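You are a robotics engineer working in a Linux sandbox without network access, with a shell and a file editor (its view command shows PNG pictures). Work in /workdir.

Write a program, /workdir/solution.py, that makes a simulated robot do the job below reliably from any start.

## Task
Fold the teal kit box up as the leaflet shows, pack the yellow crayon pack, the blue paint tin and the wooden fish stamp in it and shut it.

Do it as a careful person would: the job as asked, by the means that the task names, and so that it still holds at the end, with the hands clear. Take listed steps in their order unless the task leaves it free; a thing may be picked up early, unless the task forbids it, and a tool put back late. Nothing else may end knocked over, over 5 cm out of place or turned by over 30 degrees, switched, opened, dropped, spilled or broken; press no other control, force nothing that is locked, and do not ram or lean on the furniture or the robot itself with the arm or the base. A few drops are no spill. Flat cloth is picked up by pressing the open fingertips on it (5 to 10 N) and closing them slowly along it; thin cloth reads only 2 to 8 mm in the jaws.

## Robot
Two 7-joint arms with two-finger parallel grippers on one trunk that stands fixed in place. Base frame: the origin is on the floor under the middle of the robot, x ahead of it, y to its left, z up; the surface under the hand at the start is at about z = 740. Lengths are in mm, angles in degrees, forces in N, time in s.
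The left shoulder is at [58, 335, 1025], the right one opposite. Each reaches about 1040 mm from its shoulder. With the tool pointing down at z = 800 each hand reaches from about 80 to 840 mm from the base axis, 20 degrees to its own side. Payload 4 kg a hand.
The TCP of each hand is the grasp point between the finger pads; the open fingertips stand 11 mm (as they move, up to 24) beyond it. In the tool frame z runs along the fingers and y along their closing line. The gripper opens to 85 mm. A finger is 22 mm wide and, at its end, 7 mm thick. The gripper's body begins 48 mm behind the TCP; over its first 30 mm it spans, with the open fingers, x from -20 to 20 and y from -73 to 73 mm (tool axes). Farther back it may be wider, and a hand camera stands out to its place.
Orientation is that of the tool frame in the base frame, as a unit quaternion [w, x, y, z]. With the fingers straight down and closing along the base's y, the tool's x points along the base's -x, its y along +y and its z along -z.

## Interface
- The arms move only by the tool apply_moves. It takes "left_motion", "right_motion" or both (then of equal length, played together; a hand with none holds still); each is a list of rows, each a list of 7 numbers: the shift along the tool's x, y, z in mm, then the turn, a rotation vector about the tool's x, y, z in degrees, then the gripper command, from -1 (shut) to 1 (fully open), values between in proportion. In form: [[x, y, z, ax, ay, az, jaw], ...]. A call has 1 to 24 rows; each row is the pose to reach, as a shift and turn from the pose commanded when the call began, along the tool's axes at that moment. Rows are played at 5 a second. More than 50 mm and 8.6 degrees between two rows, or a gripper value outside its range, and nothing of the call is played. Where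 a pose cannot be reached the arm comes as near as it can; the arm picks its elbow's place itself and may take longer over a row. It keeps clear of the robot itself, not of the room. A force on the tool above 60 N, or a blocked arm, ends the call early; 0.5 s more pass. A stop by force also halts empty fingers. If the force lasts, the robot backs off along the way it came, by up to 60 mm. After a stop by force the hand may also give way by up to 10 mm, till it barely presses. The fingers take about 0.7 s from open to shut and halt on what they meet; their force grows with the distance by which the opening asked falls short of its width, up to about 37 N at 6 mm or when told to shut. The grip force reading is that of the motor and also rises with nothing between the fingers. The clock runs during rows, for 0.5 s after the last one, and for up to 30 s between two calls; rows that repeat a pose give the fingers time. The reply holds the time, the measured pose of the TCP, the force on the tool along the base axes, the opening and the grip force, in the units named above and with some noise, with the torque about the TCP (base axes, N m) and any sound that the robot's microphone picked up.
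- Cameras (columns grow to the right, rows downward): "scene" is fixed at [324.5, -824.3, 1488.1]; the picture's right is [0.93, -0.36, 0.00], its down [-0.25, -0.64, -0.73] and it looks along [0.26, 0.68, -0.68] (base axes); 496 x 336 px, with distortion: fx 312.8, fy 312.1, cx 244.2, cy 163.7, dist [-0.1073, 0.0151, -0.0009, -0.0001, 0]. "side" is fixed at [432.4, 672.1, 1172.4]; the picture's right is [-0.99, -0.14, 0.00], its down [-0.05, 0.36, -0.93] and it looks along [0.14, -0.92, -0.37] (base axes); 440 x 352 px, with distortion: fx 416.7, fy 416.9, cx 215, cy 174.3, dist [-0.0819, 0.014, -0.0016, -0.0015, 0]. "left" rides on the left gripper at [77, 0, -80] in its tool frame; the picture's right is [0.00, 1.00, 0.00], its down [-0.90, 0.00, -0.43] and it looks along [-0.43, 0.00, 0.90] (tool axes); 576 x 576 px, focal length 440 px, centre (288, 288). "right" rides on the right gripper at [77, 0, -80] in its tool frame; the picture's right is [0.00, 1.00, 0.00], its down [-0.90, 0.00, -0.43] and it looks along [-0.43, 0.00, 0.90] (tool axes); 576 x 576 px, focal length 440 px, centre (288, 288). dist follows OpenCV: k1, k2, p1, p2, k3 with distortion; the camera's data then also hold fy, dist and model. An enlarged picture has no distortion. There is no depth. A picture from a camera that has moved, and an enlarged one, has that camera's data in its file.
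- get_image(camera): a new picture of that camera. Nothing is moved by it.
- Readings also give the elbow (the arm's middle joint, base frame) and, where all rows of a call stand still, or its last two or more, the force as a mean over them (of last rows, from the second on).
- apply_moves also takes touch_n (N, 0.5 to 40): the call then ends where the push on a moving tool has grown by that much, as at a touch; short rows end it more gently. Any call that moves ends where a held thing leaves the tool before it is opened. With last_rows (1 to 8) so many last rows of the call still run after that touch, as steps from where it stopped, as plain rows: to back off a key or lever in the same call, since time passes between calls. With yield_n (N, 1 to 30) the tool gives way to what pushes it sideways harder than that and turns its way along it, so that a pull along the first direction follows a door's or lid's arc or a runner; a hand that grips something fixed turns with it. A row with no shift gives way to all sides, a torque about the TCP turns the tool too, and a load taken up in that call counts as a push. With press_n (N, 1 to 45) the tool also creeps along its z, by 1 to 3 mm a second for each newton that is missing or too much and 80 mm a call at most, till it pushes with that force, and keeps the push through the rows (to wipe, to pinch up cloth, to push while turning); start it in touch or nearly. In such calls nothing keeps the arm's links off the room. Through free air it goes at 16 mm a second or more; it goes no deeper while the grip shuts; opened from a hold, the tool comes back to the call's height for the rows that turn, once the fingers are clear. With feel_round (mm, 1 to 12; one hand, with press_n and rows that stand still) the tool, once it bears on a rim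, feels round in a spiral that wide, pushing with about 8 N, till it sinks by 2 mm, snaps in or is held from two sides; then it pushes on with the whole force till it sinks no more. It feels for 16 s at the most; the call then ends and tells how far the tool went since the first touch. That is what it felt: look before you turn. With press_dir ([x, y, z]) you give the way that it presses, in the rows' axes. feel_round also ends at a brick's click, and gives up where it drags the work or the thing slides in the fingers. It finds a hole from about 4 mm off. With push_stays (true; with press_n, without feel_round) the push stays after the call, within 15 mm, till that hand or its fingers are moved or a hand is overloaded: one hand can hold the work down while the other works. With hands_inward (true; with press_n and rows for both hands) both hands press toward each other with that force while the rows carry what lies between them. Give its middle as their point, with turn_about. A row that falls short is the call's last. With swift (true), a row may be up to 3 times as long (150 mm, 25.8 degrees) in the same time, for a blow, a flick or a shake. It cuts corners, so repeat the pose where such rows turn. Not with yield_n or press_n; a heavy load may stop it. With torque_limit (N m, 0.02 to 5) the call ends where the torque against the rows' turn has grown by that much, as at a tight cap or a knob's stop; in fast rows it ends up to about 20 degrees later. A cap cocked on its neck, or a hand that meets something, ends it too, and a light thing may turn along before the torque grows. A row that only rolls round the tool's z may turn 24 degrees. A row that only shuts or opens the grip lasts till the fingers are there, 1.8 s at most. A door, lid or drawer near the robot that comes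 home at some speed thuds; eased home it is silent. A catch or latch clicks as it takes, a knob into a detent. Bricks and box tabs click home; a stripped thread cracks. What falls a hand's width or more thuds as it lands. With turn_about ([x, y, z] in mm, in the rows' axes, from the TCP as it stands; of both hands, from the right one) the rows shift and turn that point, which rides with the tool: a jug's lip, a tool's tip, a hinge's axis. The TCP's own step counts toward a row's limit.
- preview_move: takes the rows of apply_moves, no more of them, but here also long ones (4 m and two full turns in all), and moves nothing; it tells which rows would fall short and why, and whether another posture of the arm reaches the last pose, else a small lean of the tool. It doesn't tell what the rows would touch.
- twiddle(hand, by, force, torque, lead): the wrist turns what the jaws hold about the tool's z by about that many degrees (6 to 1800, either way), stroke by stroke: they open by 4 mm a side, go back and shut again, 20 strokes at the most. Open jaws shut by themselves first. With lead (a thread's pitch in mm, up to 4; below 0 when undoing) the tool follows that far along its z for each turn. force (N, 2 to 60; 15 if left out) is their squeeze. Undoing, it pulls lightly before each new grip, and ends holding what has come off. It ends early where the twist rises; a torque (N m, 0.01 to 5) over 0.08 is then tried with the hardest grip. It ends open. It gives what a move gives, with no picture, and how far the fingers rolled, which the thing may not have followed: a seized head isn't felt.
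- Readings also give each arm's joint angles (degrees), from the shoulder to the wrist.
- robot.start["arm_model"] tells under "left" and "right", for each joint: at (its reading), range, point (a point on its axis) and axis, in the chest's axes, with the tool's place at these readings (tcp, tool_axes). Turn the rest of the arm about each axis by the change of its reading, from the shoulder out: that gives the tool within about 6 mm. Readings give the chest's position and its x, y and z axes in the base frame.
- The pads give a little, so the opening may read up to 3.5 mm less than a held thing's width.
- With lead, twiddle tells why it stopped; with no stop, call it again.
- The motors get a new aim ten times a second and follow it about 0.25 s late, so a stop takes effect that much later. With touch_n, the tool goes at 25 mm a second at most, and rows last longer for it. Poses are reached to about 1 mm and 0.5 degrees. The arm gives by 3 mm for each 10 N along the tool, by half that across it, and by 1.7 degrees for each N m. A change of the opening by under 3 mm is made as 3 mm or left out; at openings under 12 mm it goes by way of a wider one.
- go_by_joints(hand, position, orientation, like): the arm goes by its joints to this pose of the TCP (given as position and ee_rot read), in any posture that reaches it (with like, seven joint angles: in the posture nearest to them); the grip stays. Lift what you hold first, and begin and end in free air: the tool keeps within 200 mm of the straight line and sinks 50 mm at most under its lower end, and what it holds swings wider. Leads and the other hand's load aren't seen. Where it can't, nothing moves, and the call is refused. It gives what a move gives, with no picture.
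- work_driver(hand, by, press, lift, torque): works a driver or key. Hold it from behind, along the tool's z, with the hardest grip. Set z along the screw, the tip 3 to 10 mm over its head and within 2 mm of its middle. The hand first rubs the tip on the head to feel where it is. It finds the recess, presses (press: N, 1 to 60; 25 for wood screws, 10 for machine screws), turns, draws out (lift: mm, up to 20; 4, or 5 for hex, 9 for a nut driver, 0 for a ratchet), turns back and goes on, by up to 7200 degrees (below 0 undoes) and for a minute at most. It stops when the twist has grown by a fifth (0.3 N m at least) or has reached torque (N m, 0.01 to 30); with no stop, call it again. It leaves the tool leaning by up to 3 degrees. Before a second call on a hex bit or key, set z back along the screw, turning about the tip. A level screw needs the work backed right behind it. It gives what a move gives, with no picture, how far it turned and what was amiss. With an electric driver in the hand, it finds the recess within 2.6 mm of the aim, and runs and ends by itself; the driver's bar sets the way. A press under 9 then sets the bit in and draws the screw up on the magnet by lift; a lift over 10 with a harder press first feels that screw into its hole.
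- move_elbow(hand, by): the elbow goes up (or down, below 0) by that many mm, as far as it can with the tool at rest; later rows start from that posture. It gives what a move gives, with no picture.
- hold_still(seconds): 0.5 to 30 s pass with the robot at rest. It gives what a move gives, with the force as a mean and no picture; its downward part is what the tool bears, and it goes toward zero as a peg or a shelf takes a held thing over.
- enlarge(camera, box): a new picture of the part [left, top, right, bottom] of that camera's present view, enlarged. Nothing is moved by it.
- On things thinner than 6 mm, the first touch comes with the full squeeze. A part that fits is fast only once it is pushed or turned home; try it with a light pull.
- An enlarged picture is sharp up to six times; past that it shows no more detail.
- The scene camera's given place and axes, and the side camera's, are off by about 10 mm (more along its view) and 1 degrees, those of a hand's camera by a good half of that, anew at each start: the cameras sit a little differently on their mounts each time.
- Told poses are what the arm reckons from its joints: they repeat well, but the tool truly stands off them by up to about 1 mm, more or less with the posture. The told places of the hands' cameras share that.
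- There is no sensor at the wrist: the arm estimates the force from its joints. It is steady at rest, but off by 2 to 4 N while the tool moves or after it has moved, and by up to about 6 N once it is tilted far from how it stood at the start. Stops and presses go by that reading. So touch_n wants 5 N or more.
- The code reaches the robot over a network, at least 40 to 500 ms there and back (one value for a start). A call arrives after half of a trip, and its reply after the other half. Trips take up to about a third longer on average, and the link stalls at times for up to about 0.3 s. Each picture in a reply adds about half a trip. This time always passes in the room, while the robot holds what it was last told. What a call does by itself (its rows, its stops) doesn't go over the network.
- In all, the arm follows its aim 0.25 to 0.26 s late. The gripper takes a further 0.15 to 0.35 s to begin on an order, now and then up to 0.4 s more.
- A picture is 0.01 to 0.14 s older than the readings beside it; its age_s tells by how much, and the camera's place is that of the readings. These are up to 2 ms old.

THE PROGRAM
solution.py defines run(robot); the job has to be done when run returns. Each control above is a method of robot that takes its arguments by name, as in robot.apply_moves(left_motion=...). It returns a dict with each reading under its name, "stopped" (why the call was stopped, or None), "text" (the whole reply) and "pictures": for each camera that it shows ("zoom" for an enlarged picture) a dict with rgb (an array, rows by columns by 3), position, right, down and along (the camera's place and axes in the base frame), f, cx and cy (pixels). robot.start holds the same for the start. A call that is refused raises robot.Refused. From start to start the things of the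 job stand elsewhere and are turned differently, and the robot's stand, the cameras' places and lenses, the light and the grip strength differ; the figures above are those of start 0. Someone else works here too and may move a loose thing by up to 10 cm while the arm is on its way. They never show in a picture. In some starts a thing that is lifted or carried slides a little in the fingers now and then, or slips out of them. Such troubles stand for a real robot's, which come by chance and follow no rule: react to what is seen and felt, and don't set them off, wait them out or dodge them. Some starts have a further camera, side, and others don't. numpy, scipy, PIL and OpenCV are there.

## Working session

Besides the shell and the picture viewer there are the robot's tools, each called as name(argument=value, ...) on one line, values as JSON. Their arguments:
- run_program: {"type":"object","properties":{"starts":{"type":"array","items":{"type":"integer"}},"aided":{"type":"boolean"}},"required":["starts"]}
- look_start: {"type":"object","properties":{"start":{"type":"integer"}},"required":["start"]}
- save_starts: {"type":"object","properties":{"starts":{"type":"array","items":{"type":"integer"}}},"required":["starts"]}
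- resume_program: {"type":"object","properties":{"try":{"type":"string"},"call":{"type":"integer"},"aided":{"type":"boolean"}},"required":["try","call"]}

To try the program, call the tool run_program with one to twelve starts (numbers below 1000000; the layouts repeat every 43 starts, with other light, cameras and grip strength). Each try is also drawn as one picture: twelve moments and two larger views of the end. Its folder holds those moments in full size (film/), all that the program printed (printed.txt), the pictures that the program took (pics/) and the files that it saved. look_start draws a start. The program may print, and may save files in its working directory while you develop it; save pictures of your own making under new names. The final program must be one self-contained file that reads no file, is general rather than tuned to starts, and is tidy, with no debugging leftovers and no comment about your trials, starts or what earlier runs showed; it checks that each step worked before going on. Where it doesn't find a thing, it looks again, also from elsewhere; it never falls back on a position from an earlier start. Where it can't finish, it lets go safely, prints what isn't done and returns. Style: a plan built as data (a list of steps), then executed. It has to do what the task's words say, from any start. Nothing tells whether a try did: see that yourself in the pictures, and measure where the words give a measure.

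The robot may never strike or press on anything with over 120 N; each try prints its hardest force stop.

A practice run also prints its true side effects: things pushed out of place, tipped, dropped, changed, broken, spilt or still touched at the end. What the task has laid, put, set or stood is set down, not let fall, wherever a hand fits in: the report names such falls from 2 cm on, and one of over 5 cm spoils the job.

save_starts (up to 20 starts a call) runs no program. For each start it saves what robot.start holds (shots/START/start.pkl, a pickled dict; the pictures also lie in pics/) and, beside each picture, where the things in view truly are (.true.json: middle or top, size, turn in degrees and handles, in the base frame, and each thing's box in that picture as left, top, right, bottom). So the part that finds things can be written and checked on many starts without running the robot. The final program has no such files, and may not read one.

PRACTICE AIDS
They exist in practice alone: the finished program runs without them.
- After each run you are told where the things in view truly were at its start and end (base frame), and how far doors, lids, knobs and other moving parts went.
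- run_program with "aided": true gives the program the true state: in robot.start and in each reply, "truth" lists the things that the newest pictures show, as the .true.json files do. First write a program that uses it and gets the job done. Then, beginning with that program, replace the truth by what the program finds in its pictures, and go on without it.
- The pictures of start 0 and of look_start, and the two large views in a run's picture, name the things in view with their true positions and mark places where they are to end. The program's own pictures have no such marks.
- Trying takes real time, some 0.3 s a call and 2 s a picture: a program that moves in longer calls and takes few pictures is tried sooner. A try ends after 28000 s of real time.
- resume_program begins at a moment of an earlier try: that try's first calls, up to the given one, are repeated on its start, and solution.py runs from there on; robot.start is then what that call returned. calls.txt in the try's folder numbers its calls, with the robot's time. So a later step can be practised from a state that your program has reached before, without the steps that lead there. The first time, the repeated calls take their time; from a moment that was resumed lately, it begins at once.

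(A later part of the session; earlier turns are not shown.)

resume_program(try="033_start11", call=162, aided=true)

```text
start 11: the program ran to its end; ended at 433 s after 19 calls; force stops 0; side effects: kitbox is still touched; picture: runs/034_start11/film.png
truly, at the start (base frame, mm): teal kit box middle [579.0, -87.0, 741.0], turned -179.0 degrees; yellow crayon pack middle [670.0, 222.0, 757.0], turned -84.0 degrees; teal kit box inside top [579.0, -88.0, 743.0], turned -179.0 degrees; blue paint tin middle [585.0, 213.0, 757.0], turned -84.0 degrees; wooden fish stamp middle [503.0, 204.0, 758.0], turned -84.0 degrees; teal kit box right side middle [461.0, -88.0, 741.0], turned to 0.0 degrees (shut 90.0, open 0.0); teal kit box right back ear middle [463.0, -211.0, 741.0], turned to 0.0 degrees (shut 90.0, open 0.0); goods board middle [585.0, 213.0, 744.0], turned -84.0 degrees; teal kit box back wall middle [581.0, -210.0, 741.0], turned to -0.0 degrees (shut 90.0, open 0.0); teal kit box right front ear middle [460.0, 35.0, 741.0], turned to -0.0 degrees (shut 90.0, open 0.0); teal kit box inner wall middle [577.0, 96.0, 741.0], turned to -0.0 degrees (shut 90.0, open 0.0); teal kit box right lid wing middle [474.0, -333.0, 741.0], turned to 0.0 degrees (shut 90.0, open 0.0); teal kit box wall top middle [577.0, 67.0, 741.0], turned to -0.0 degrees (shut 90.0, open 0.0); teal kit box front wall middle [578.0, 37.0, 741.0], turned to -0.0 degrees (shut 90.0, open 0.0); teal kit box lid middle [582.0, -328.0, 741.0], turned to 0.0 degrees (shut 90.0, open 0.0); teal kit box left side middle [697.0, -85.0, 741.0], turned to 0.0 degrees (shut 90.0, open 0.0)
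truly, at the end (base frame, mm): teal kit box middle [587.0, -72.0, 741.0], turned -179.0 degrees; yellow crayon pack middle [670.0, 222.0, 757.0], turned -84.0 degrees; teal kit box inside top [587.0, -73.0, 743.0], turned -179.0 degrees; blue paint tin middle [585.0, 213.0, 757.0], turned -84.0 degrees; wooden fish stamp middle [503.0, 204.0, 758.0], turned -84.0 degrees; teal kit box left side middle [679.0, -71.0, 768.0], turned to 88.7 degrees (shut 90.0, open 0.0); teal kit box right side middle [495.0, -72.0, 768.0], turned to 88.7 degrees (shut 90.0, open 0.0); teal kit box inner wall middle [586.0, 18.0, 769.0], turned to 97.4 degrees (shut 90.0, open 0.0); teal kit box front wall middle [586.0, 25.0, 768.0], turned to 89.5 degrees (shut 90.0, open 0.0); teal kit box wall top middle [586.0, 22.0, 795.0], turned to 81.7 degrees (shut 90.0, open 0.0); teal kit box left back ear middle [652.0, -174.0, 769.0], turned to 70.4 degrees (shut 90.0, open 0.0); teal kit box right back ear middle [524.0, -175.0, 769.0], turned to 70.3 degrees (shut 90.0, open 0.0); teal kit box back wall middle [588.0, -195.0, 741.0], turned to 0.1 degrees (shut 90.0, open 0.0); teal kit box right front ear middle [523.0, 21.0, 769.0], turned to 89.7 degrees (shut 90.0, open 0.0); teal kit box right lid wing middle [501.0, -294.0, 808.0], turned to 88.3 degrees (shut 90.0, open 0.0); teal kit box lid middle [589.0, -300.0, 788.0], turned to 30.4 degrees (shut 90.0, open 0.0)
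truly, parts that move: teal kit box right side turns from 90 (shut) to 0 (open) degrees: 0 at the start, 0 to 90 on the way, 88.7 at the end; teal kit box right back ear turns from 90 (shut) to 0 (open) degrees: 0 at the start, 0 to 72.1 on the way, 70.3 at the end; teal kit box back wall turns from 90 (shut) to 0 (open) degrees: -0 at the start, -0.1 to 12.8 on the way, 0.1 at the end; teal kit box right front ear turns from 90 (shut) to 0 (open) degrees: -0 at the start, -0 to 89.7 on the way, 89.7 at the end; teal kit box inner wall turns from 90 (shut) to 0 (open) degrees: -0 at the start, -0 to 97.5 on the way, 97.4 at the end; teal kit box right lid wing turns from 90 (shut) to 0 (open) degrees: 0 at the start, 0 to 162.2 on the way, 88.3 at the end; teal kit box wall top turns from 90 (shut) to 0 (open) degrees: -0 at the start, -0 to 81.7 on the way, 81.7 at the end; teal kit box front wall turns from 90 (shut) to 0 (open) degrees: -0 at the start, -0 to 89.5 on the way, 89.5 at the end
NOT RESTORED
[5] hold nW=88 fBE=70 nBE=70 FL=90 fW=89 box[-0. -1.  1.] 0 t0 l:[  0.8 -10.2   4. ] F[-2.3  1.9 23.3]
[7] grip 3.1 nW=88 fBE=70 nBE=70 FL=90 fW=89 box[-0. -1.  1.] 0 t0 r:[  -0.3 -333.4   15. ] F[ 1.9 -0.9 -2.2]
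[8] 20 nW=88 fBE=71 nBE=71 BW=10 FL=87 LID=12 fW=89 box[-0. -1.  1.] 0 t0 r:[  -0.2 -314.    94.6] F[-0.9  3.8 -5.8]
[9] 35 nW=88 fBE=71 nBE=71 BW=12 FL=82 LID=30 fW=89 box[-0. -3.  1.] 0 t0 r:[  -0.5 -280.4  145.5] F[ 2.3  6.6 -7. ]
[10] 55 nW=88 fBE=72 nBE=72 BW=13 FL=79 LID=49 fW=89 box[ 1. -4.  6.] 0 t3 r:[  -0.5 -220.4  198. ] F[  1.8   5.8 -15.6]
[12] open nW=88 fBE=71 nBE=71 FL=84 LID=16 fW=89 box[ 1. -4.  1.] 0 t0 r:[  -0.1 -307.7  109.3] F[-0.8  1.4 -2.7]
[13] off nW=88 fBE=71 nBE=71 FL=84 LID=16 fW=89 box[ 1. -4.  1.] 0 t0
N 15
[17] 50 nW=88 fBE=70 nBE=70 FL=103 LID=56 fW=89 box[ 3. 18.  1.] 0 t0 r:[   0.1 -229.7  159.6] F[ 2.1 -5.9  7. ]
[18] 90 nW=88 fBE=70 nBE=70 FL=90 LID=30 fW=89 box[ 3. 18.  1.] 0 t0 r:[ -0.5 -98.  201.1] F[ 0.2 -1.4 -1. ]
[19] lid 20 nW=88 fBE=70 nBE=70 FL=90 LID=30 fW=89 box[ 3. 17.  1.] 0 t0 r:[ -1.  -52.4 179.1] F[ 0.7 -0.1  0.1]
```

```bash
cd /workdir; ls; ls dev; ls runs | tail -5; cat dev/lib.py
```

```text
dev
pics
runs
shots
solution.py
start0
__pycache__
e1.py
e2.py
geo.py
k1.py
kin.py
last.sh
lib.py
m.png
m2.png
mont.py
r002.png
r007.png
rect.py
st.py
summ.py
top.py
vis.py
030_start11
031_start11
032_start11
033_start11
034_start11
import math
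import numpy as np
import cv2
from scipy.spatial.transform import Rotation as Rot, Slerp
np.set_printoptions(suppress=True,precision=1,linewidth=200)
UP=np.array([0,0,1.])
def quat_R(q):
    return Rot.from_quat([q[1], q[2], q[3], q[0]]).as_matrix()
def unit(v):
    v=np.asarray(v,float); return v/np.linalg.norm(v)
def tool_R(z, x):
    z=unit(z); x=np.asarray(x,float); x=unit(x-z*(x@z)); return np.column_stack([x,np.cross(z,x),z])
def rot(axis,deg): return Rot.from_rotvec(unit(axis)*np.radians(deg)).as_matrix()
def sind(a): return math.sin(math.radians(a))
def cosd(a): return math.cos(math.radians(a))
class Arms:
    def __init__(s, robot):
        s.r=robot; s.last=robot.start; s.p={}; s.R={}; s.th={}
        for h in ('left','right'): s.sync(h)
        s.j={h:min(1,robot.start[h+'_finger_gap']/85*2-1) for h in ('left','right')}
        s.log={}
        if robot.start['t']>0:
            import glob,pickle
            for f in sorted(glob.glob('/workdir/runs/*/state.pkl'))[::-1]:
                try: d=pickle.load(open(f,'rb'))
                except Exception: continue
                k=s.key()
                m=[q for q in d if len(q)==3 and abs(q[0]-k[0])<0.65 and np.abs(np.subtract(q[1:],k[1:])).max()<0.6]
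                if m: s.p,s.R,s.j,s.th=d[min(m,key=lambda q:abs(q[0]-k[0]))]; print('restored',f); break
            else: print('NOT RESTORED')
        s.upd()
    def key(s): return (s.last['t'],tuple(s.last['left_position']),tuple(s.last['right_position']))
    def save(s):
        import pickle,copy
        s.log[s.key()]=copy.deepcopy((s.p,s.R,s.j,s.th)); pickle.dump(s.log,open('state.pkl','wb'))
    def upd(s):
        t=s.last.get('truth') or []
        if isinstance(t,dict): t=t['things']
        s.now={e['name'].replace('teal kit box','').strip():e for e in t}
        s.th.update(s.now)
    def sync(s,h):
        s.p[h]=np.array(s.last[h+'_position'],float); s.R[h]=quat_R(s.last[h+'_ee_rot'])
    def path(s,h,way,step=40,turn=7.5):
        out=[]; p,R,j=s.p[h],s.R[h],s.j[h]
        for w in way:
            p2=p if w[0] is None else np.asarray(w[0],float); R2=R if len(w)<2 or w[1] is None else w[1]; j2=j if len(w)<3 or w[2] is None else w[2]
            rv=Rot.from_matrix(R.T@R2).as_rotvec()
            n=max(1,math.ceil(np.linalg.norm(p2-p)/step),math.ceil(np.degrees(np.linalg.norm(rv))/turn))
            for i in range(1,n+1):
                out.append((p+(p2-p)*i/n,R@Rot.from_rotvec(rv*i/n).as_matrix(),j2))
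            p,R,j=p2,R2,j2
        return out
    def play(s,paths,**kw):
        n=max(len(v) for v in paths.values())
        paths={h:v+[v[-1]]*(n-len(v)) for h,v in paths.items()}
        for a in range(0,n,24):
            args={}
            for h,v in paths.items():
                args[h+'_motion']=[[*map(float,s.R[h].T@(p-s.p[h])),*map(float,Rot.from_matrix(s.R[h].T@R).as_rotvec(degrees=True)),float(j)] for p,R,j in v[a:a+24]]
            s.last=s.r.apply_moves(**args,**kw); s.upd()
            for h,v in paths.items():
                s.p[h],s.R[h],s.j[h]=v[a:a+24][-1]
            extra=[l for l in s.last['text'].split('\n') if not l.startswith(('t:','left_','right_','chest','left joints','right joints','stops so far'))]
            if extra: print('  TEXT',extra)
            if s.last['stopped']:
                for h in paths: s.sync(h)
                break
            for h in paths:
                if h+' hand out of reach' in s.last['text']: print('  SHORT',h,s.last[h+'_position']-s.p[h]); s.sync(h)
        s.save()
        return s.last
    def go(s,h,p=None,R=None,j=None,step=40,**kw):
        return s.play({h:s.path(h,[(p,R,j)],step)},**kw)
    def way(s,h,way,step=40,**kw):
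        return s.play({h:s.path(h,way,step)},**kw)
    def pic(s,c):
        r=s.r.get_image(camera=c); s.last={**s.last,**r}; s.upd(); return r['pictures'][c]
    def frame(s):
        b=s.th['']; c=np.array(b['centre'],float); c[2]=740
        far=s.th.get('lid flap') or s.th.get('lid')
        a=b['yaw']-180
        s.c=c; s.B=rot(UP,a); s.yaw=a
    def W(s,x,y,z): return s.c+s.B@np.array([x,y,z],float)
    def rep(s,tag='',hands=('left','right')):
        l=s.last
        print(tag,'t',l['t'],*[f"{h[0]} p{s.B.T@(l[h+'_position']-s.c)} e{s.B.T@(np.array(l[h+'_position'])-s.p[h])} F{s.B.T@l[h+'_force']}" for h in hands],{k:v['now'] for k,v in s.now.items() if abs(v.get('now',0))>0.5},s.now.get('',{}).get('centre'),s.now.get('',{}).get('yaw'))
def tip_len(g): return 23.8-(56.9-math.sqrt(57.15**2-(g/2-4.9)**2))*0.94
def jaw(g): return g/85*2-1
```

```bash
cd /workdir; cat dev/st.py; cat dev/e2.py
```

```text
from lib import *
X,Y,Z=np.eye(3)
SHORT={'right side':'nS','left side':'fS','right front ear':'nFE','left front ear':'fFE','right back ear':'nBE','left back ear':'fBE','front wall':'h0','wall top':'h1','inner wall':'h2','back wall':'BW','lid':'LID','right lid wing':'nW','left lid wing':'fW','lid flap':'FL'}
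def lean(wy=0,wx=0,x=(-1,0,0)):
    """tool frame in box axes; wrist leans toward +Y by wy and toward +X by wx"""
    return rot(X,-wy)@rot(Y,wx)@tool_R((0,0,-1),x)
class Job(Arms):
    def T(s,p,R,loc): return (s.W(*p)-s.B@R@np.asarray(loc,float), s.B@R)
    def F(s,h): return s.B.T@s.last[h+'_force']
    def tip(s,h,loc=(0,0,23.8)): return s.B.T@(s.last[h+'_position']+quat_R(s.last[h+'_ee_rot'])@np.asarray(loc,float)-s.c)
    def ang(s): return ' '.join(f"{SHORT[k]}={v['now']:.0f}" for k,v in s.th.items() if k in SHORT and abs(v.get('now',0))>1.5)
    def say(s,tag,*hs,loc=(0,0,23.8)):
        b=s.th['']; d=s.B.T@(np.array(b['centre'])-s.c)
        print(f"[{s.n}] {tag}",s.ang(),f"box{d.round()} {(b['yaw']-s.yaw)%360-180:.0f} t{b['tilt']}",*[f"{h[0]}:{s.tip(h,loc)} F{s.F(h)}" for h in hs])
    n=0
    def play(s,paths,**kw):
        s.n+=math.ceil(max(len(v) for v in paths.values())/24); return super().play(paths,**kw)
    def pic(s,c): s.n+=1; return super().pic(c)
    def both(s,step=40,**ways):
        kw={k:ways.pop(k) for k in list(ways) if k not in('left','right')}
        return s.play({h:s.path(h,w,step) for h,w in ways.items()},**kw)
    def hold(s,h,x,y,R,force=30,z0=3,high=90):
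        loc=(0,0,23.8); low=min((R@np.array([a,b,c]))[2] for a in(-11,11) for b,c in((-7,22.5),(7,22.5),(0,23.8)))-(R@loc)[2]
        z=z0-low
        s.way(h,[(*s.T((x,y,high),R,loc),-1),s.T((x,y,z+6),R,loc),(None,),(None,)])
        s.f0={**getattr(s,'f0',{}),h:s.F(h)}
        s.way(h,[s.T((x,y,z-force*0.4),R,loc),(None,),(None,)],step=5)
        s.bear(h,Z*force)
        s.say('hold',h)
    def bear(s,h,want,tol=2.5,n=4):
        for k in range(n):
            d=s.F(h)-s.f0[h]-want
            if np.abs(d).max()<tol: break
            s.way(h,[(s.p[h]+s.B@np.clip(d*0.45,-8,8),),(None,),(None,)],step=4)
    def lift(s,h,dz=90):
        up=s.last[h+'_position'][2]-s.p[h][2]
        p=np.array(s.last[h+'_position']); s.way(h,[(p+Z*3,)],step=6); s.way(h,[(p+Z*dz,)])
def edge(H,o,L,a,side=-1.5):
    return np.asarray(H,float)+L*(cosd(a)*o+sind(a)*Z)+side*(cosd(a)*Z-sind(a)*o)
def arc_pt(H,o,L,a,d=12,over=0):
    if a<=90:
        p=edge(H,o,L-over*np.interp(a,(40,80),(1,0)),a)-d*Z; p[2]=max(p[2],1.5); return p
    return edge(H,o,L-d,a)

def table(A,h,T,p,loc):
    A.way(h,[(*T(p+Z*90),),T(p+Z*8)]); A.way(h,[T(p-Z*3),(None,),(None,)],step=4)
    return A.tip(h,loc)[2]
def crease(A,H,o,L,hold,R,loc,top,h='right',g='left',Rh=None,over=9,pre=5,force=35,first=50,back=60):
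    H=np.array(H,float)
    A.frame()
    A.hold(g,*hold,lean(40) if Rh is None else Rh,force)
    T=lambda p:A.T(p,R,loc)
    e=edge(H,o,L,0)
    A.j[h]=-1
    z=table(A,h,T,e+o*6,loc); e0=e+Z*(z-0.3)
    p0=A.p[g].copy()
    A.both(step=3,**{h:[T(e0+o*6),T(e0),T(e0-o*over),(None,),(None,)],g:[(None,),(None,),(None,),(p0+A.B@o*pre,)]}); A.say(f'push z{z:.1f}',h,g,loc=loc)
    A.way(h,[T(edge(H,o,L-over,a)) for a in np.linspace(0,first,13)[1:]]+[(None,),(None,)]); A.say('lifted',h,loc=loc)
    A.both(step=4,**{h:[T(edge(H,o,L+8,first)),T(e+o*6+Z*30),T(e+o*6+Z*2)],g:[(p0,)]})
    A.way(h,[T(arc_pt(H,o,L,a,over=6)) for a in np.linspace(12,top,20)]+[(None,),(None,)])
    goal=arc_pt(H,o,L,top)
    for k in range(4):
        d=A.tip(h,loc)-goal; d[np.abs(o)<0.5]*=np.array([0,0,1.])[np.abs(o)<0.5]
        A.say('..',h,loc=loc)
        if d[2]<1 or A.F(h)[2]>35: break
        A.way(h,[(A.p[h]-A.B@d*1.5,),(None,),(None,)],step=3)
    A.say('top',h,loc=loc)
    A.way(h,[T(arc_pt(H,o,L,a)) for a in np.linspace(top,back,10)]+[T(arc_pt(H,o,L,back)+o*10+Z*60)],step=10); A.say('rel')
    A.lift(g)
def sides(A):
    crease(A,(91.5,-15,1.5),X,53.5,(-15,5),lean(),(11,0,23.8),176)
    crease(A,(-91.5,-15,1.5),-X,53.5,(25,5),lean(),(-11,0,23.8),176)
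def ear(A,sx,sy,h,R,top=140,r=42,z=8):
    """closed fingers round the ear's hinge"""
    Hh=np.array([91.5*sx,93.2*sy,0])
    def at(e):
        d=np.array([-sx*sind(e),sy*cosd(e),0]); n=np.array([sx*cosd(e),sy*sind(e),0])
        return A.T(Hh+d*r+n*(1.5+11*abs(n[0])+7.5*abs(n[1]))+Z*np.interp(e,(20,100),(z,z+14)),R,(0,0,23.8))
    a=at(-70)
    A.way(h,[(a[0]+Z*85,a[1],-1),a])
    for e0,e1 in((-70,90),(90,top)):
        A.way(h,[at(e) for e in np.linspace(e0,e1,int((e1-e0)/8))[1:]]+[(None,)]); A.say(f'ear {e1}',h)
    A.way(h,[at(e) for e in np.linspace(top,50,8)[1:]]+[(at(50)[0]+Z*75,)]); A.say('ear rel')
def ears(A):
    A.frame(); A.hold('left',15,20,lean(35),30)
    ear(A,1,-1,'right',lean(-10)); A.frame(); ear(A,-1,-1,'right',lean(-10))
    A.lift('left'); A.go('left',A.W(0,150,130))
    A.frame(); A.hold('right',15,-25,lean(-28),30)
    ear(A,1,1,'left',lean(15)); A.frame(); ear(A,-1,1,'left',lean(15))
    A.lift('right')
def front_lift(A):
    A.frame(); A.hold('right',0,-45,lean(-28),30)
    h='left'; R=lean(10); loc=(0,15,23.2); H=np.array([0,96.5,1.5]); L=111.8; o=Y
    T=lambda p:A.T(p,R,loc)
    e=edge(H,o,L,0); A.j[h]=jaw(30)
    z=table(A,h,T,e+o*8,loc); e0=e+Z*(z-0.3)
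    A.way(h,[T(e0+o*6),T(e0),T(e0-o*6),(None,),(None,)],step=3); A.say('push',h,loc=loc)
    A.way(h,[T(edge(H,o,L-np.interp(a,(0,30),(6,9)),a)) for a in np.linspace(0,24,9)[1:]]+[(None,),(None,)]); A.say(24,h,loc=loc)
    A.way(h,[T(edge(H,o,L-np.interp(a,(0,30),(4,9)),a)) for a in np.linspace(24,5,9)[1:]]+[T(edge(H,o,L+5,4)),T(e0+o*5)],step=3); A.say('down',h,loc=loc)
    A.way(h,[T(e0-o*5),(None,),(None,)],step=3); A.say('push',h,loc=loc)
    for a0,a1 in((4,30),(30,45),(45,70),(70,100)):
        A.way(h,[T(edge(H,o,L-np.interp(a,(0,30,70),(5,8,4)),a)-Z*np.interp(a,(4,70),(8,14))) for a in np.linspace(a0,a1,6)[1:]]+[(None,),(None,)]); A.say(a1,h,loc=loc)
    A.way(h,[T(edge(H,o,L+15,100))],step=5); A.say('off')
    A.way(h,[(A.p[h]+A.B@Y*90,)])
def front_roll(A,g=42):
    h='left'; H=np.array([0,96.5,1.5]); L=111.8; o=Y
    out=(0,-g/2-7,tip_len(g)-1.3); inn=(0,-g/2,tip_len(g))
    A.j[h]=jaw(g); R=lean(8)
    A.way(h,[A.T((0,190,150),R,out),A.T((0,190,65),R,out)])
    A.way(h,[A.T(edge(H,o,L-4,a)-Z*11,R,out) for a in np.linspace(45,60,3)]+[(None,)]); A.say(60,h,loc=out)
    A.way(h,[A.T(edge(H,o,L-4,a)-Z*11,R,out) for a in np.linspace(60,90,6)]+[(None,)]); A.say(90,h,loc=out)
    H1=np.array([0,96.5,54.5])
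    for a0,a1 in((0,25),(25,50),(50,70),(70,90)):
        A.way(h,[A.T(edge(H1,o,44,90+a),lean(8+a/7.5),out) for a in np.linspace(a0,a1,5)[1:]]+[(None,),(None,)]); A.say(f'psi {a1}',h,loc=out)
    for z,l in((45,14),(35,8),(22,0)):
        A.way(h,[A.T((0,58,z),lean(l),inn),(None,),(None,)],step=4); A.say(f'down {z}',h,loc=inn)
    for gg in(30,18,0):
        k=max(gg,10)
        A.way(h,[(*A.T((0,99-k/2,22),lean(0),(0,0,23)),jaw(gg)),(None,),(None,),(None,),(None,)],step=3); A.say(f'gap {gg} {A.last["left_finger_gap"]}',h)
    A.way(h,[(None,None,jaw(30)),(None,),(None,)]); A.say('open')
    A.go(h,A.p[h]+Z*90); A.say('away')

def square(A):
    h='left'
    for sx in (1,-1):
        R=lean(20); loc=(11*sx,0,23.8)
        A.j[h]=-1
        A.way(h,[A.T((115*sx,60,150),R,loc),A.T((115*sx,60,40),R,loc)])
        A.way(h,[A.T((88*sx,60,40),R,loc),(None,),(None,)],step=4); A.say('sq',h,loc=loc)
        A.way(h,[A.T((115*sx,60,40),R,loc)],step=4); A.way(h,[A.T((115*sx,60,150),R,loc)]); A.say('sq rel')
def wings(A):
    crease(A,(87,-245,1.5),X,45.5,(-10,-225),lean(),(11,0,23.8),162,Rh=lean(35))
    crease(A,(-87,-245,1.5),-X,45.5,(25,-225),lean(),(-11,0,23.8),162,Rh=lean(35))
def flap(A):
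    A.go('right',A.W(0,-380,150),A.B@lean(x=(0,1,0)))
    crease(A,(10,-332.5,1.5),-Y,45,(15,-225),lean(x=(0,1,0)),(-11,0,23.8),162,Rh=lean(35))
def wings(A):
    crease(A,(87,-245,1.5),X,45.5,(-10,-225),lean(),(11,0,23.8),162,Rh=lean(35),force=27)
    crease(A,(-87,-245,1.5),-X,45.5,(10,-225),lean(),(-11,0,23.8),162,Rh=lean(35),force=27,over=10)
def flap(A):
    H=np.array([0,-332.5,1.5]); o=-Y; L=45; h='right'; g='left'; over=9; pre=4
    A.frame(); A.hold(g,10,-225,lean(35),27)
    R=lean(-10); loc=(0,-15,23.2); T=lambda p:A.T(p,R,loc)
    e=edge(H,o,L,0); A.j[h]=jaw(30)
    z=table(A,h,T,e+o*6,loc); e0=e+Z*(z-0.3); p0=A.p[g].copy()
    A.both(step=3,**{h:[T(e0+o*6),T(e0),T(e0-o*over),(None,),(None,)],g:[(None,),(None,),(None,),(p0+A.B@o*pre,)]}); A.say(f'push z{z:.1f}',h,g,loc=loc)
    A.way(h,[T(edge(H,o,L-over,a)) for a in np.linspace(0,60,13)[1:]]+[(None,),(None,)]); A.say('lifted',h,loc=loc)
    A.both(step=4,**{h:[T(edge(H,o,L+8,60)),T(e+o*12+Z*50)],g:[(p0,)]}); A.say('off')
    R=lean(-15); loc=(0,7,22.5); T=lambda p:A.T(p,R,loc)
    A.way(h,[(*T(e+o*8+Z*60),-1),(None,),(None,),(None,),(None,),T(e+o*8+Z*4)])
    A.way(h,[T(arc_pt(H,o,L,a,over=6)) for a in np.linspace(15,170,20)]+[(None,),(None,)]); A.say('top',h,loc=loc)
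    A.way(h,[T(arc_pt(H,o,L,a)) for a in np.linspace(170,60,10)]+[T(arc_pt(H,o,L,60)+o*10+Z*60)],step=10); A.say('rel')
    A.lift(g)
def back_lift(A,top=55):
    h='right'; A.frame(); A.hold('left',0,-10,lean(28),25,high=110)
    H=np.array([0,-96.5,1.5])
    def at(a,pull=0):
        r=rot(X,-a); return A.T(H+r@np.array([0,-236-pull,36.]),lean(a),(0,0,0))
    A.way(h,[(A.W(0,-332.5,150),A.B@lean(),jaw(30)),at(0)])
    A.way(h,[(None,None,-1),(None,),(None,)]); A.say(f'grip {A.last["right_finger_gap"]}',h)
    for a0,a1 in((0,20),(20,35),(35,top)):
        A.way(h,[at(a,2) for a in np.linspace(a0,a1,8)[1:]]+[(None,),(None,)]); A.say(a1,h)
    A.way(h,[at(a,0) for a in np.linspace(top,24,8)[1:]]); A.way(h,[(None,None,jaw(30)),(None,),(None,)]); A.say('open',h)
    A.way(h,[(A.p[h]-A.R[h][:,2]*70,)]); A.say('off')
def back_push(A):
    h='right'; H=np.array([0,-96.5,1.5]); loc=(0,7,22.5); A.j[h]=-1
    A.way(h,[A.T((0,-380,200),lean(-50),loc),A.T((0,-370,60),lean(-50),loc)])
    for a0,a1 in((15,50),(50,90)):
        A.way(h,[A.T(edge(H,-Y,200,a),lean(-50),loc) for a in np.linspace(a0,a1,8)]+[(None,),(None,)]); A.say(a1,h,loc=loc)
    H=np.array([0,-96.5,54.5])
    for a0,a1 in((0,20),):
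        A.way(h,[A.T(edge(H,-Y,147-a*0.7,90+a),lean(-50+a/3),loc) for a in np.linspace(a0,a1,5)[1:]]+[(None,),(None,)]); A.say(f'lid {a1}',h,loc=loc)
import sys; sys.path.insert(0,'/workdir/dev')
from st import *
def run(robot):
    A=Job(robot); A.frame()
    for k in ('right side','left side','right front ear','left front ear','wall top','front wall','inner wall'): del SHORT[k]
    back_lift(A); A.go('right',A.W(-150,-400,300),A.B@lean()); A.pic('scene'); print('N',A.n)
    back_push(A)
```

```bash
cd /workdir; ls runs/033_start11 runs/034_start11 runs/034_start11/film; cat runs/034_start11/printed.txt | tail -30; cat dev/last.sh; cat dev/mont.py; cat dev/vis.py; cat dev/kin.py; ls pics start0/pics dev/*.png
```

```text
runs/033_start11:
calls.txt
film
film.png
pics
printed.txt
solution.py
state.pkl

runs/034_start11:
calls.txt
film
film.png
pics
printed.txt
solution.py
state.pkl

runs/034_start11/film:
00_257s.png
01_272s.png
02_289s.png
03_305s.png
04_322s.png
05_340s.png
06_359s.png
07_380s.png
08_391s.png
09_412s.png
10_420s.png
11_433s.png
NOT RESTORED
[5] hold nW=88 fBE=70 nBE=70 FL=90 fW=89 box[-0. -1.  1.] 0 t0 l:[  0.8 -10.2   4. ] F[-2.3  1.9 23.3]
[7] grip 3.1 nW=88 fBE=70 nBE=70 FL=90 fW=89 box[-0. -1.  1.] 0 t0 r:[  -0.3 -333.4   15. ] F[ 1.9 -0.9 -2.2]
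[8] 20 nW=88 fBE=71 nBE=71 BW=10 FL=87 LID=12 fW=89 box[-0. -1.  1.] 0 t0 r:[  -0.2 -314.    94.6] F[-0.9  3.8 -5.8]
[9] 35 nW=88 fBE=71 nBE=71 BW=12 FL=82 LID=30 fW=89 box[-0. -3.  1.] 0 t0 r:[  -0.5 -280.4  145.5] F[ 2.3  6.6 -7. ]
[10] 55 nW=88 fBE=72 nBE=72 BW=13 FL=79 LID=49 fW=89 box[ 1. -4.  6.] 0 t3 r:[  -0.5 -220.4  198. ] F[  1.8   5.8 -15.6]
[12] open nW=88 fBE=71 nBE=71 FL=84 LID=16 fW=89 box[ 1. -4.  1.] 0 t0 r:[  -0.1 -307.7  109.3] F[-0.8  1.4 -2.7]
[13] off nW=88 fBE=71 nBE=71 FL=84 LID=16 fW=89 box[ 1. -4.  1.] 0 t0
N 15
[17] 50 nW=88 fBE=70 nBE=70 FL=103 LID=56 fW=89 box[ 3. 18.  1.] 0 t0 r:[   0.1 -229.7  159.6] F[ 2.1 -5.9  7. ]
[18] 90 nW=88 fBE=70 nBE=70 FL=90 LID=30 fW=89 box[ 3. 18.  1.] 0 t0 r:[ -0.5 -98.  201.1] F[ 0.2 -1.4 -1. ]
[19] lid 20 nW=88 fBE=70 nBE=70 FL=90 LID=30 fW=89 box[ 3. 17.  1.] 0 t0 r:[ -1.  -52.4 179.1] F[ 0.7 -0.1  0.1]
#!/bin/bash
# montage of the pictures of the newest run: last.sh cols size [pattern]
R=$(ls -d runs/* | sort -t/ -k2 -n | tail -1); python3 dev/mont.py dev/m.png ${1:-3} ${2:-500} $(ls $R/pics/*${3}*.png | grep -v /000_)
import sys,glob
from PIL import Image, ImageDraw
# usage: mont.py out cols size files...
out,cols,size=sys.argv[1],int(sys.argv[2]),int(sys.argv[3]); fs=sys.argv[4:]
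rot=False
if fs[0]=='-r': rot=True; fs=fs[1:]
ims=[Image.open(f).convert('RGB') for f in fs]
ims=[i.resize((size,int(size*i.height/i.width)),Image.LANCZOS) for i in ims]
if rot: ims=[i.rotate(180) for i in ims]
h=max(i.height for i in ims)
W=Image.new('RGB',(size*cols,h*((len(ims)+cols-1)//cols)))
for k,(i,f) in enumerate(zip(ims,fs)):
    ImageDraw.Draw(i).text((3,3),f.split('/')[-1],fill=(255,255,0))
    W.paste(i,(size*(k%cols),h*(k//cols)))
W.save(out)
import json,numpy as np,cv2
from PIL import Image
def load(f):
    d=json.load(open(f[:-4]+'.json')); d['rgb']=np.array(Image.open(f).convert('RGB')); return d
def project(c,P):
    P=np.asarray(P,float)-c['position']
    z=P@np.array(c['along']); x=P@np.array(c['right'])/z; y=P@np.array(c['down'])/z
    if 'dist' in c:
        k1,k2,p1,p2,k3=c['dist']; r=x*x+y*y; g=1+k1*r+k2*r*r+k3*r**3
        x,y=x*g+2*p1*x*y+p2*(r+2*x*x),y*g+p1*(r+2*y*y)+2*p2*x*y
    return np.stack([c['cx']+c['f']*x,c['cy']+c.get('fy',c['f'])*y],-1)
import pickle,numpy as np
from lib import *
from scipy.optimize import least_squares
class Kin:
    def __init__(s,st,h):
        m=st['arm_model'][h]; s.q0=np.array(m['at']); s.rng=np.array(m['range']); s.pt=np.array(m['point']); s.ax=np.array(m['axis']); s.ax/=np.linalg.norm(s.ax,axis=1)[:,None]
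        s.tcp=np.array(m['tcp']); s.R0=np.array(m['tool_axes']).T; s.c=np.array(st['chest position'])
        s.K=[np.array([[0,-a[2],a[1]],[a[2],0,-a[0]],[-a[1],a[0],0]]) for a in s.ax]
    def fk(s,q):
        R=np.eye(3); t=np.zeros(3); P=[];A=[]
        for i,a in enumerate(np.radians(q-s.q0)):
            P.append(R@s.pt[i]+t+s.c); A.append(R@s.ax[i])
            r=np.eye(3)+np.sin(a)*s.K[i]+(1-np.cos(a))*s.K[i]@s.K[i]
            t=t+R@(s.pt[i]-r@s.pt[i]); R=R@r
        return R@s.tcp+t+s.c,R@s.R0,np.array(P),np.array(A)
    def ik(s,p,R,q,it=60):
        q=q.copy()
        for k in range(it):
            p1,R1,P,A=s.fk(q)
            e=np.r_[p-p1,Rot.from_matrix(R@R1.T).as_rotvec()*300]
            if np.abs(e).max()<0.3 and k>3: break
            J=np.vstack([np.cross(A,p1-P).T,A.T*300])
            mid=s.rng.mean(1); half=np.ptp(s.rng,axis=1)/2; u=(q-mid)/half
            w=1/(1+20*u**12)
            Jw=J*w; d=w*(Jw.T@np.linalg.solve(Jw@Jw.T+25*np.eye(6),e))
            g=-0.05*u**9
            d+=g-np.linalg.pinv(J)@(J@g)
            d=np.degrees(d); d*=min(1,10/np.abs(d).max())
            q=np.clip(q+d,s.rng[:,0],s.rng[:,1])
        p1,R1,P,A=s.fk(q)
        return q,np.linalg.norm(np.r_[p-p1,Rot.from_matrix(R@R1.T).as_rotvec()*300])
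    def reach(s,p,R,q=None,n=8):
        q=s.q0 if q is None else q
        p0,R0,_,_=s.fk(q); rv=Rot.from_matrix(R0.T@R).as_rotvec()
        for i in range(1,n+1): q,e=s.ik(p0+(p-p0)*i/n,R0@Rot.from_rotvec(rv*i/n).as_matrix(),q,15 if i<n else 60)
        return q,e
st0=pickle.load(open('/workdir/shots/0/start.pkl','rb'))
K={h:Kin(st0,h) for h in ('left','right')}
dev/m.png
dev/m2.png
dev/r002.png
dev/r007.png

pics:

start0/pics:
000_left.json
000_left.png
000_right.json
000_right.png
000_scene.json
000_scene.png
000_side.json
000_side.png
```

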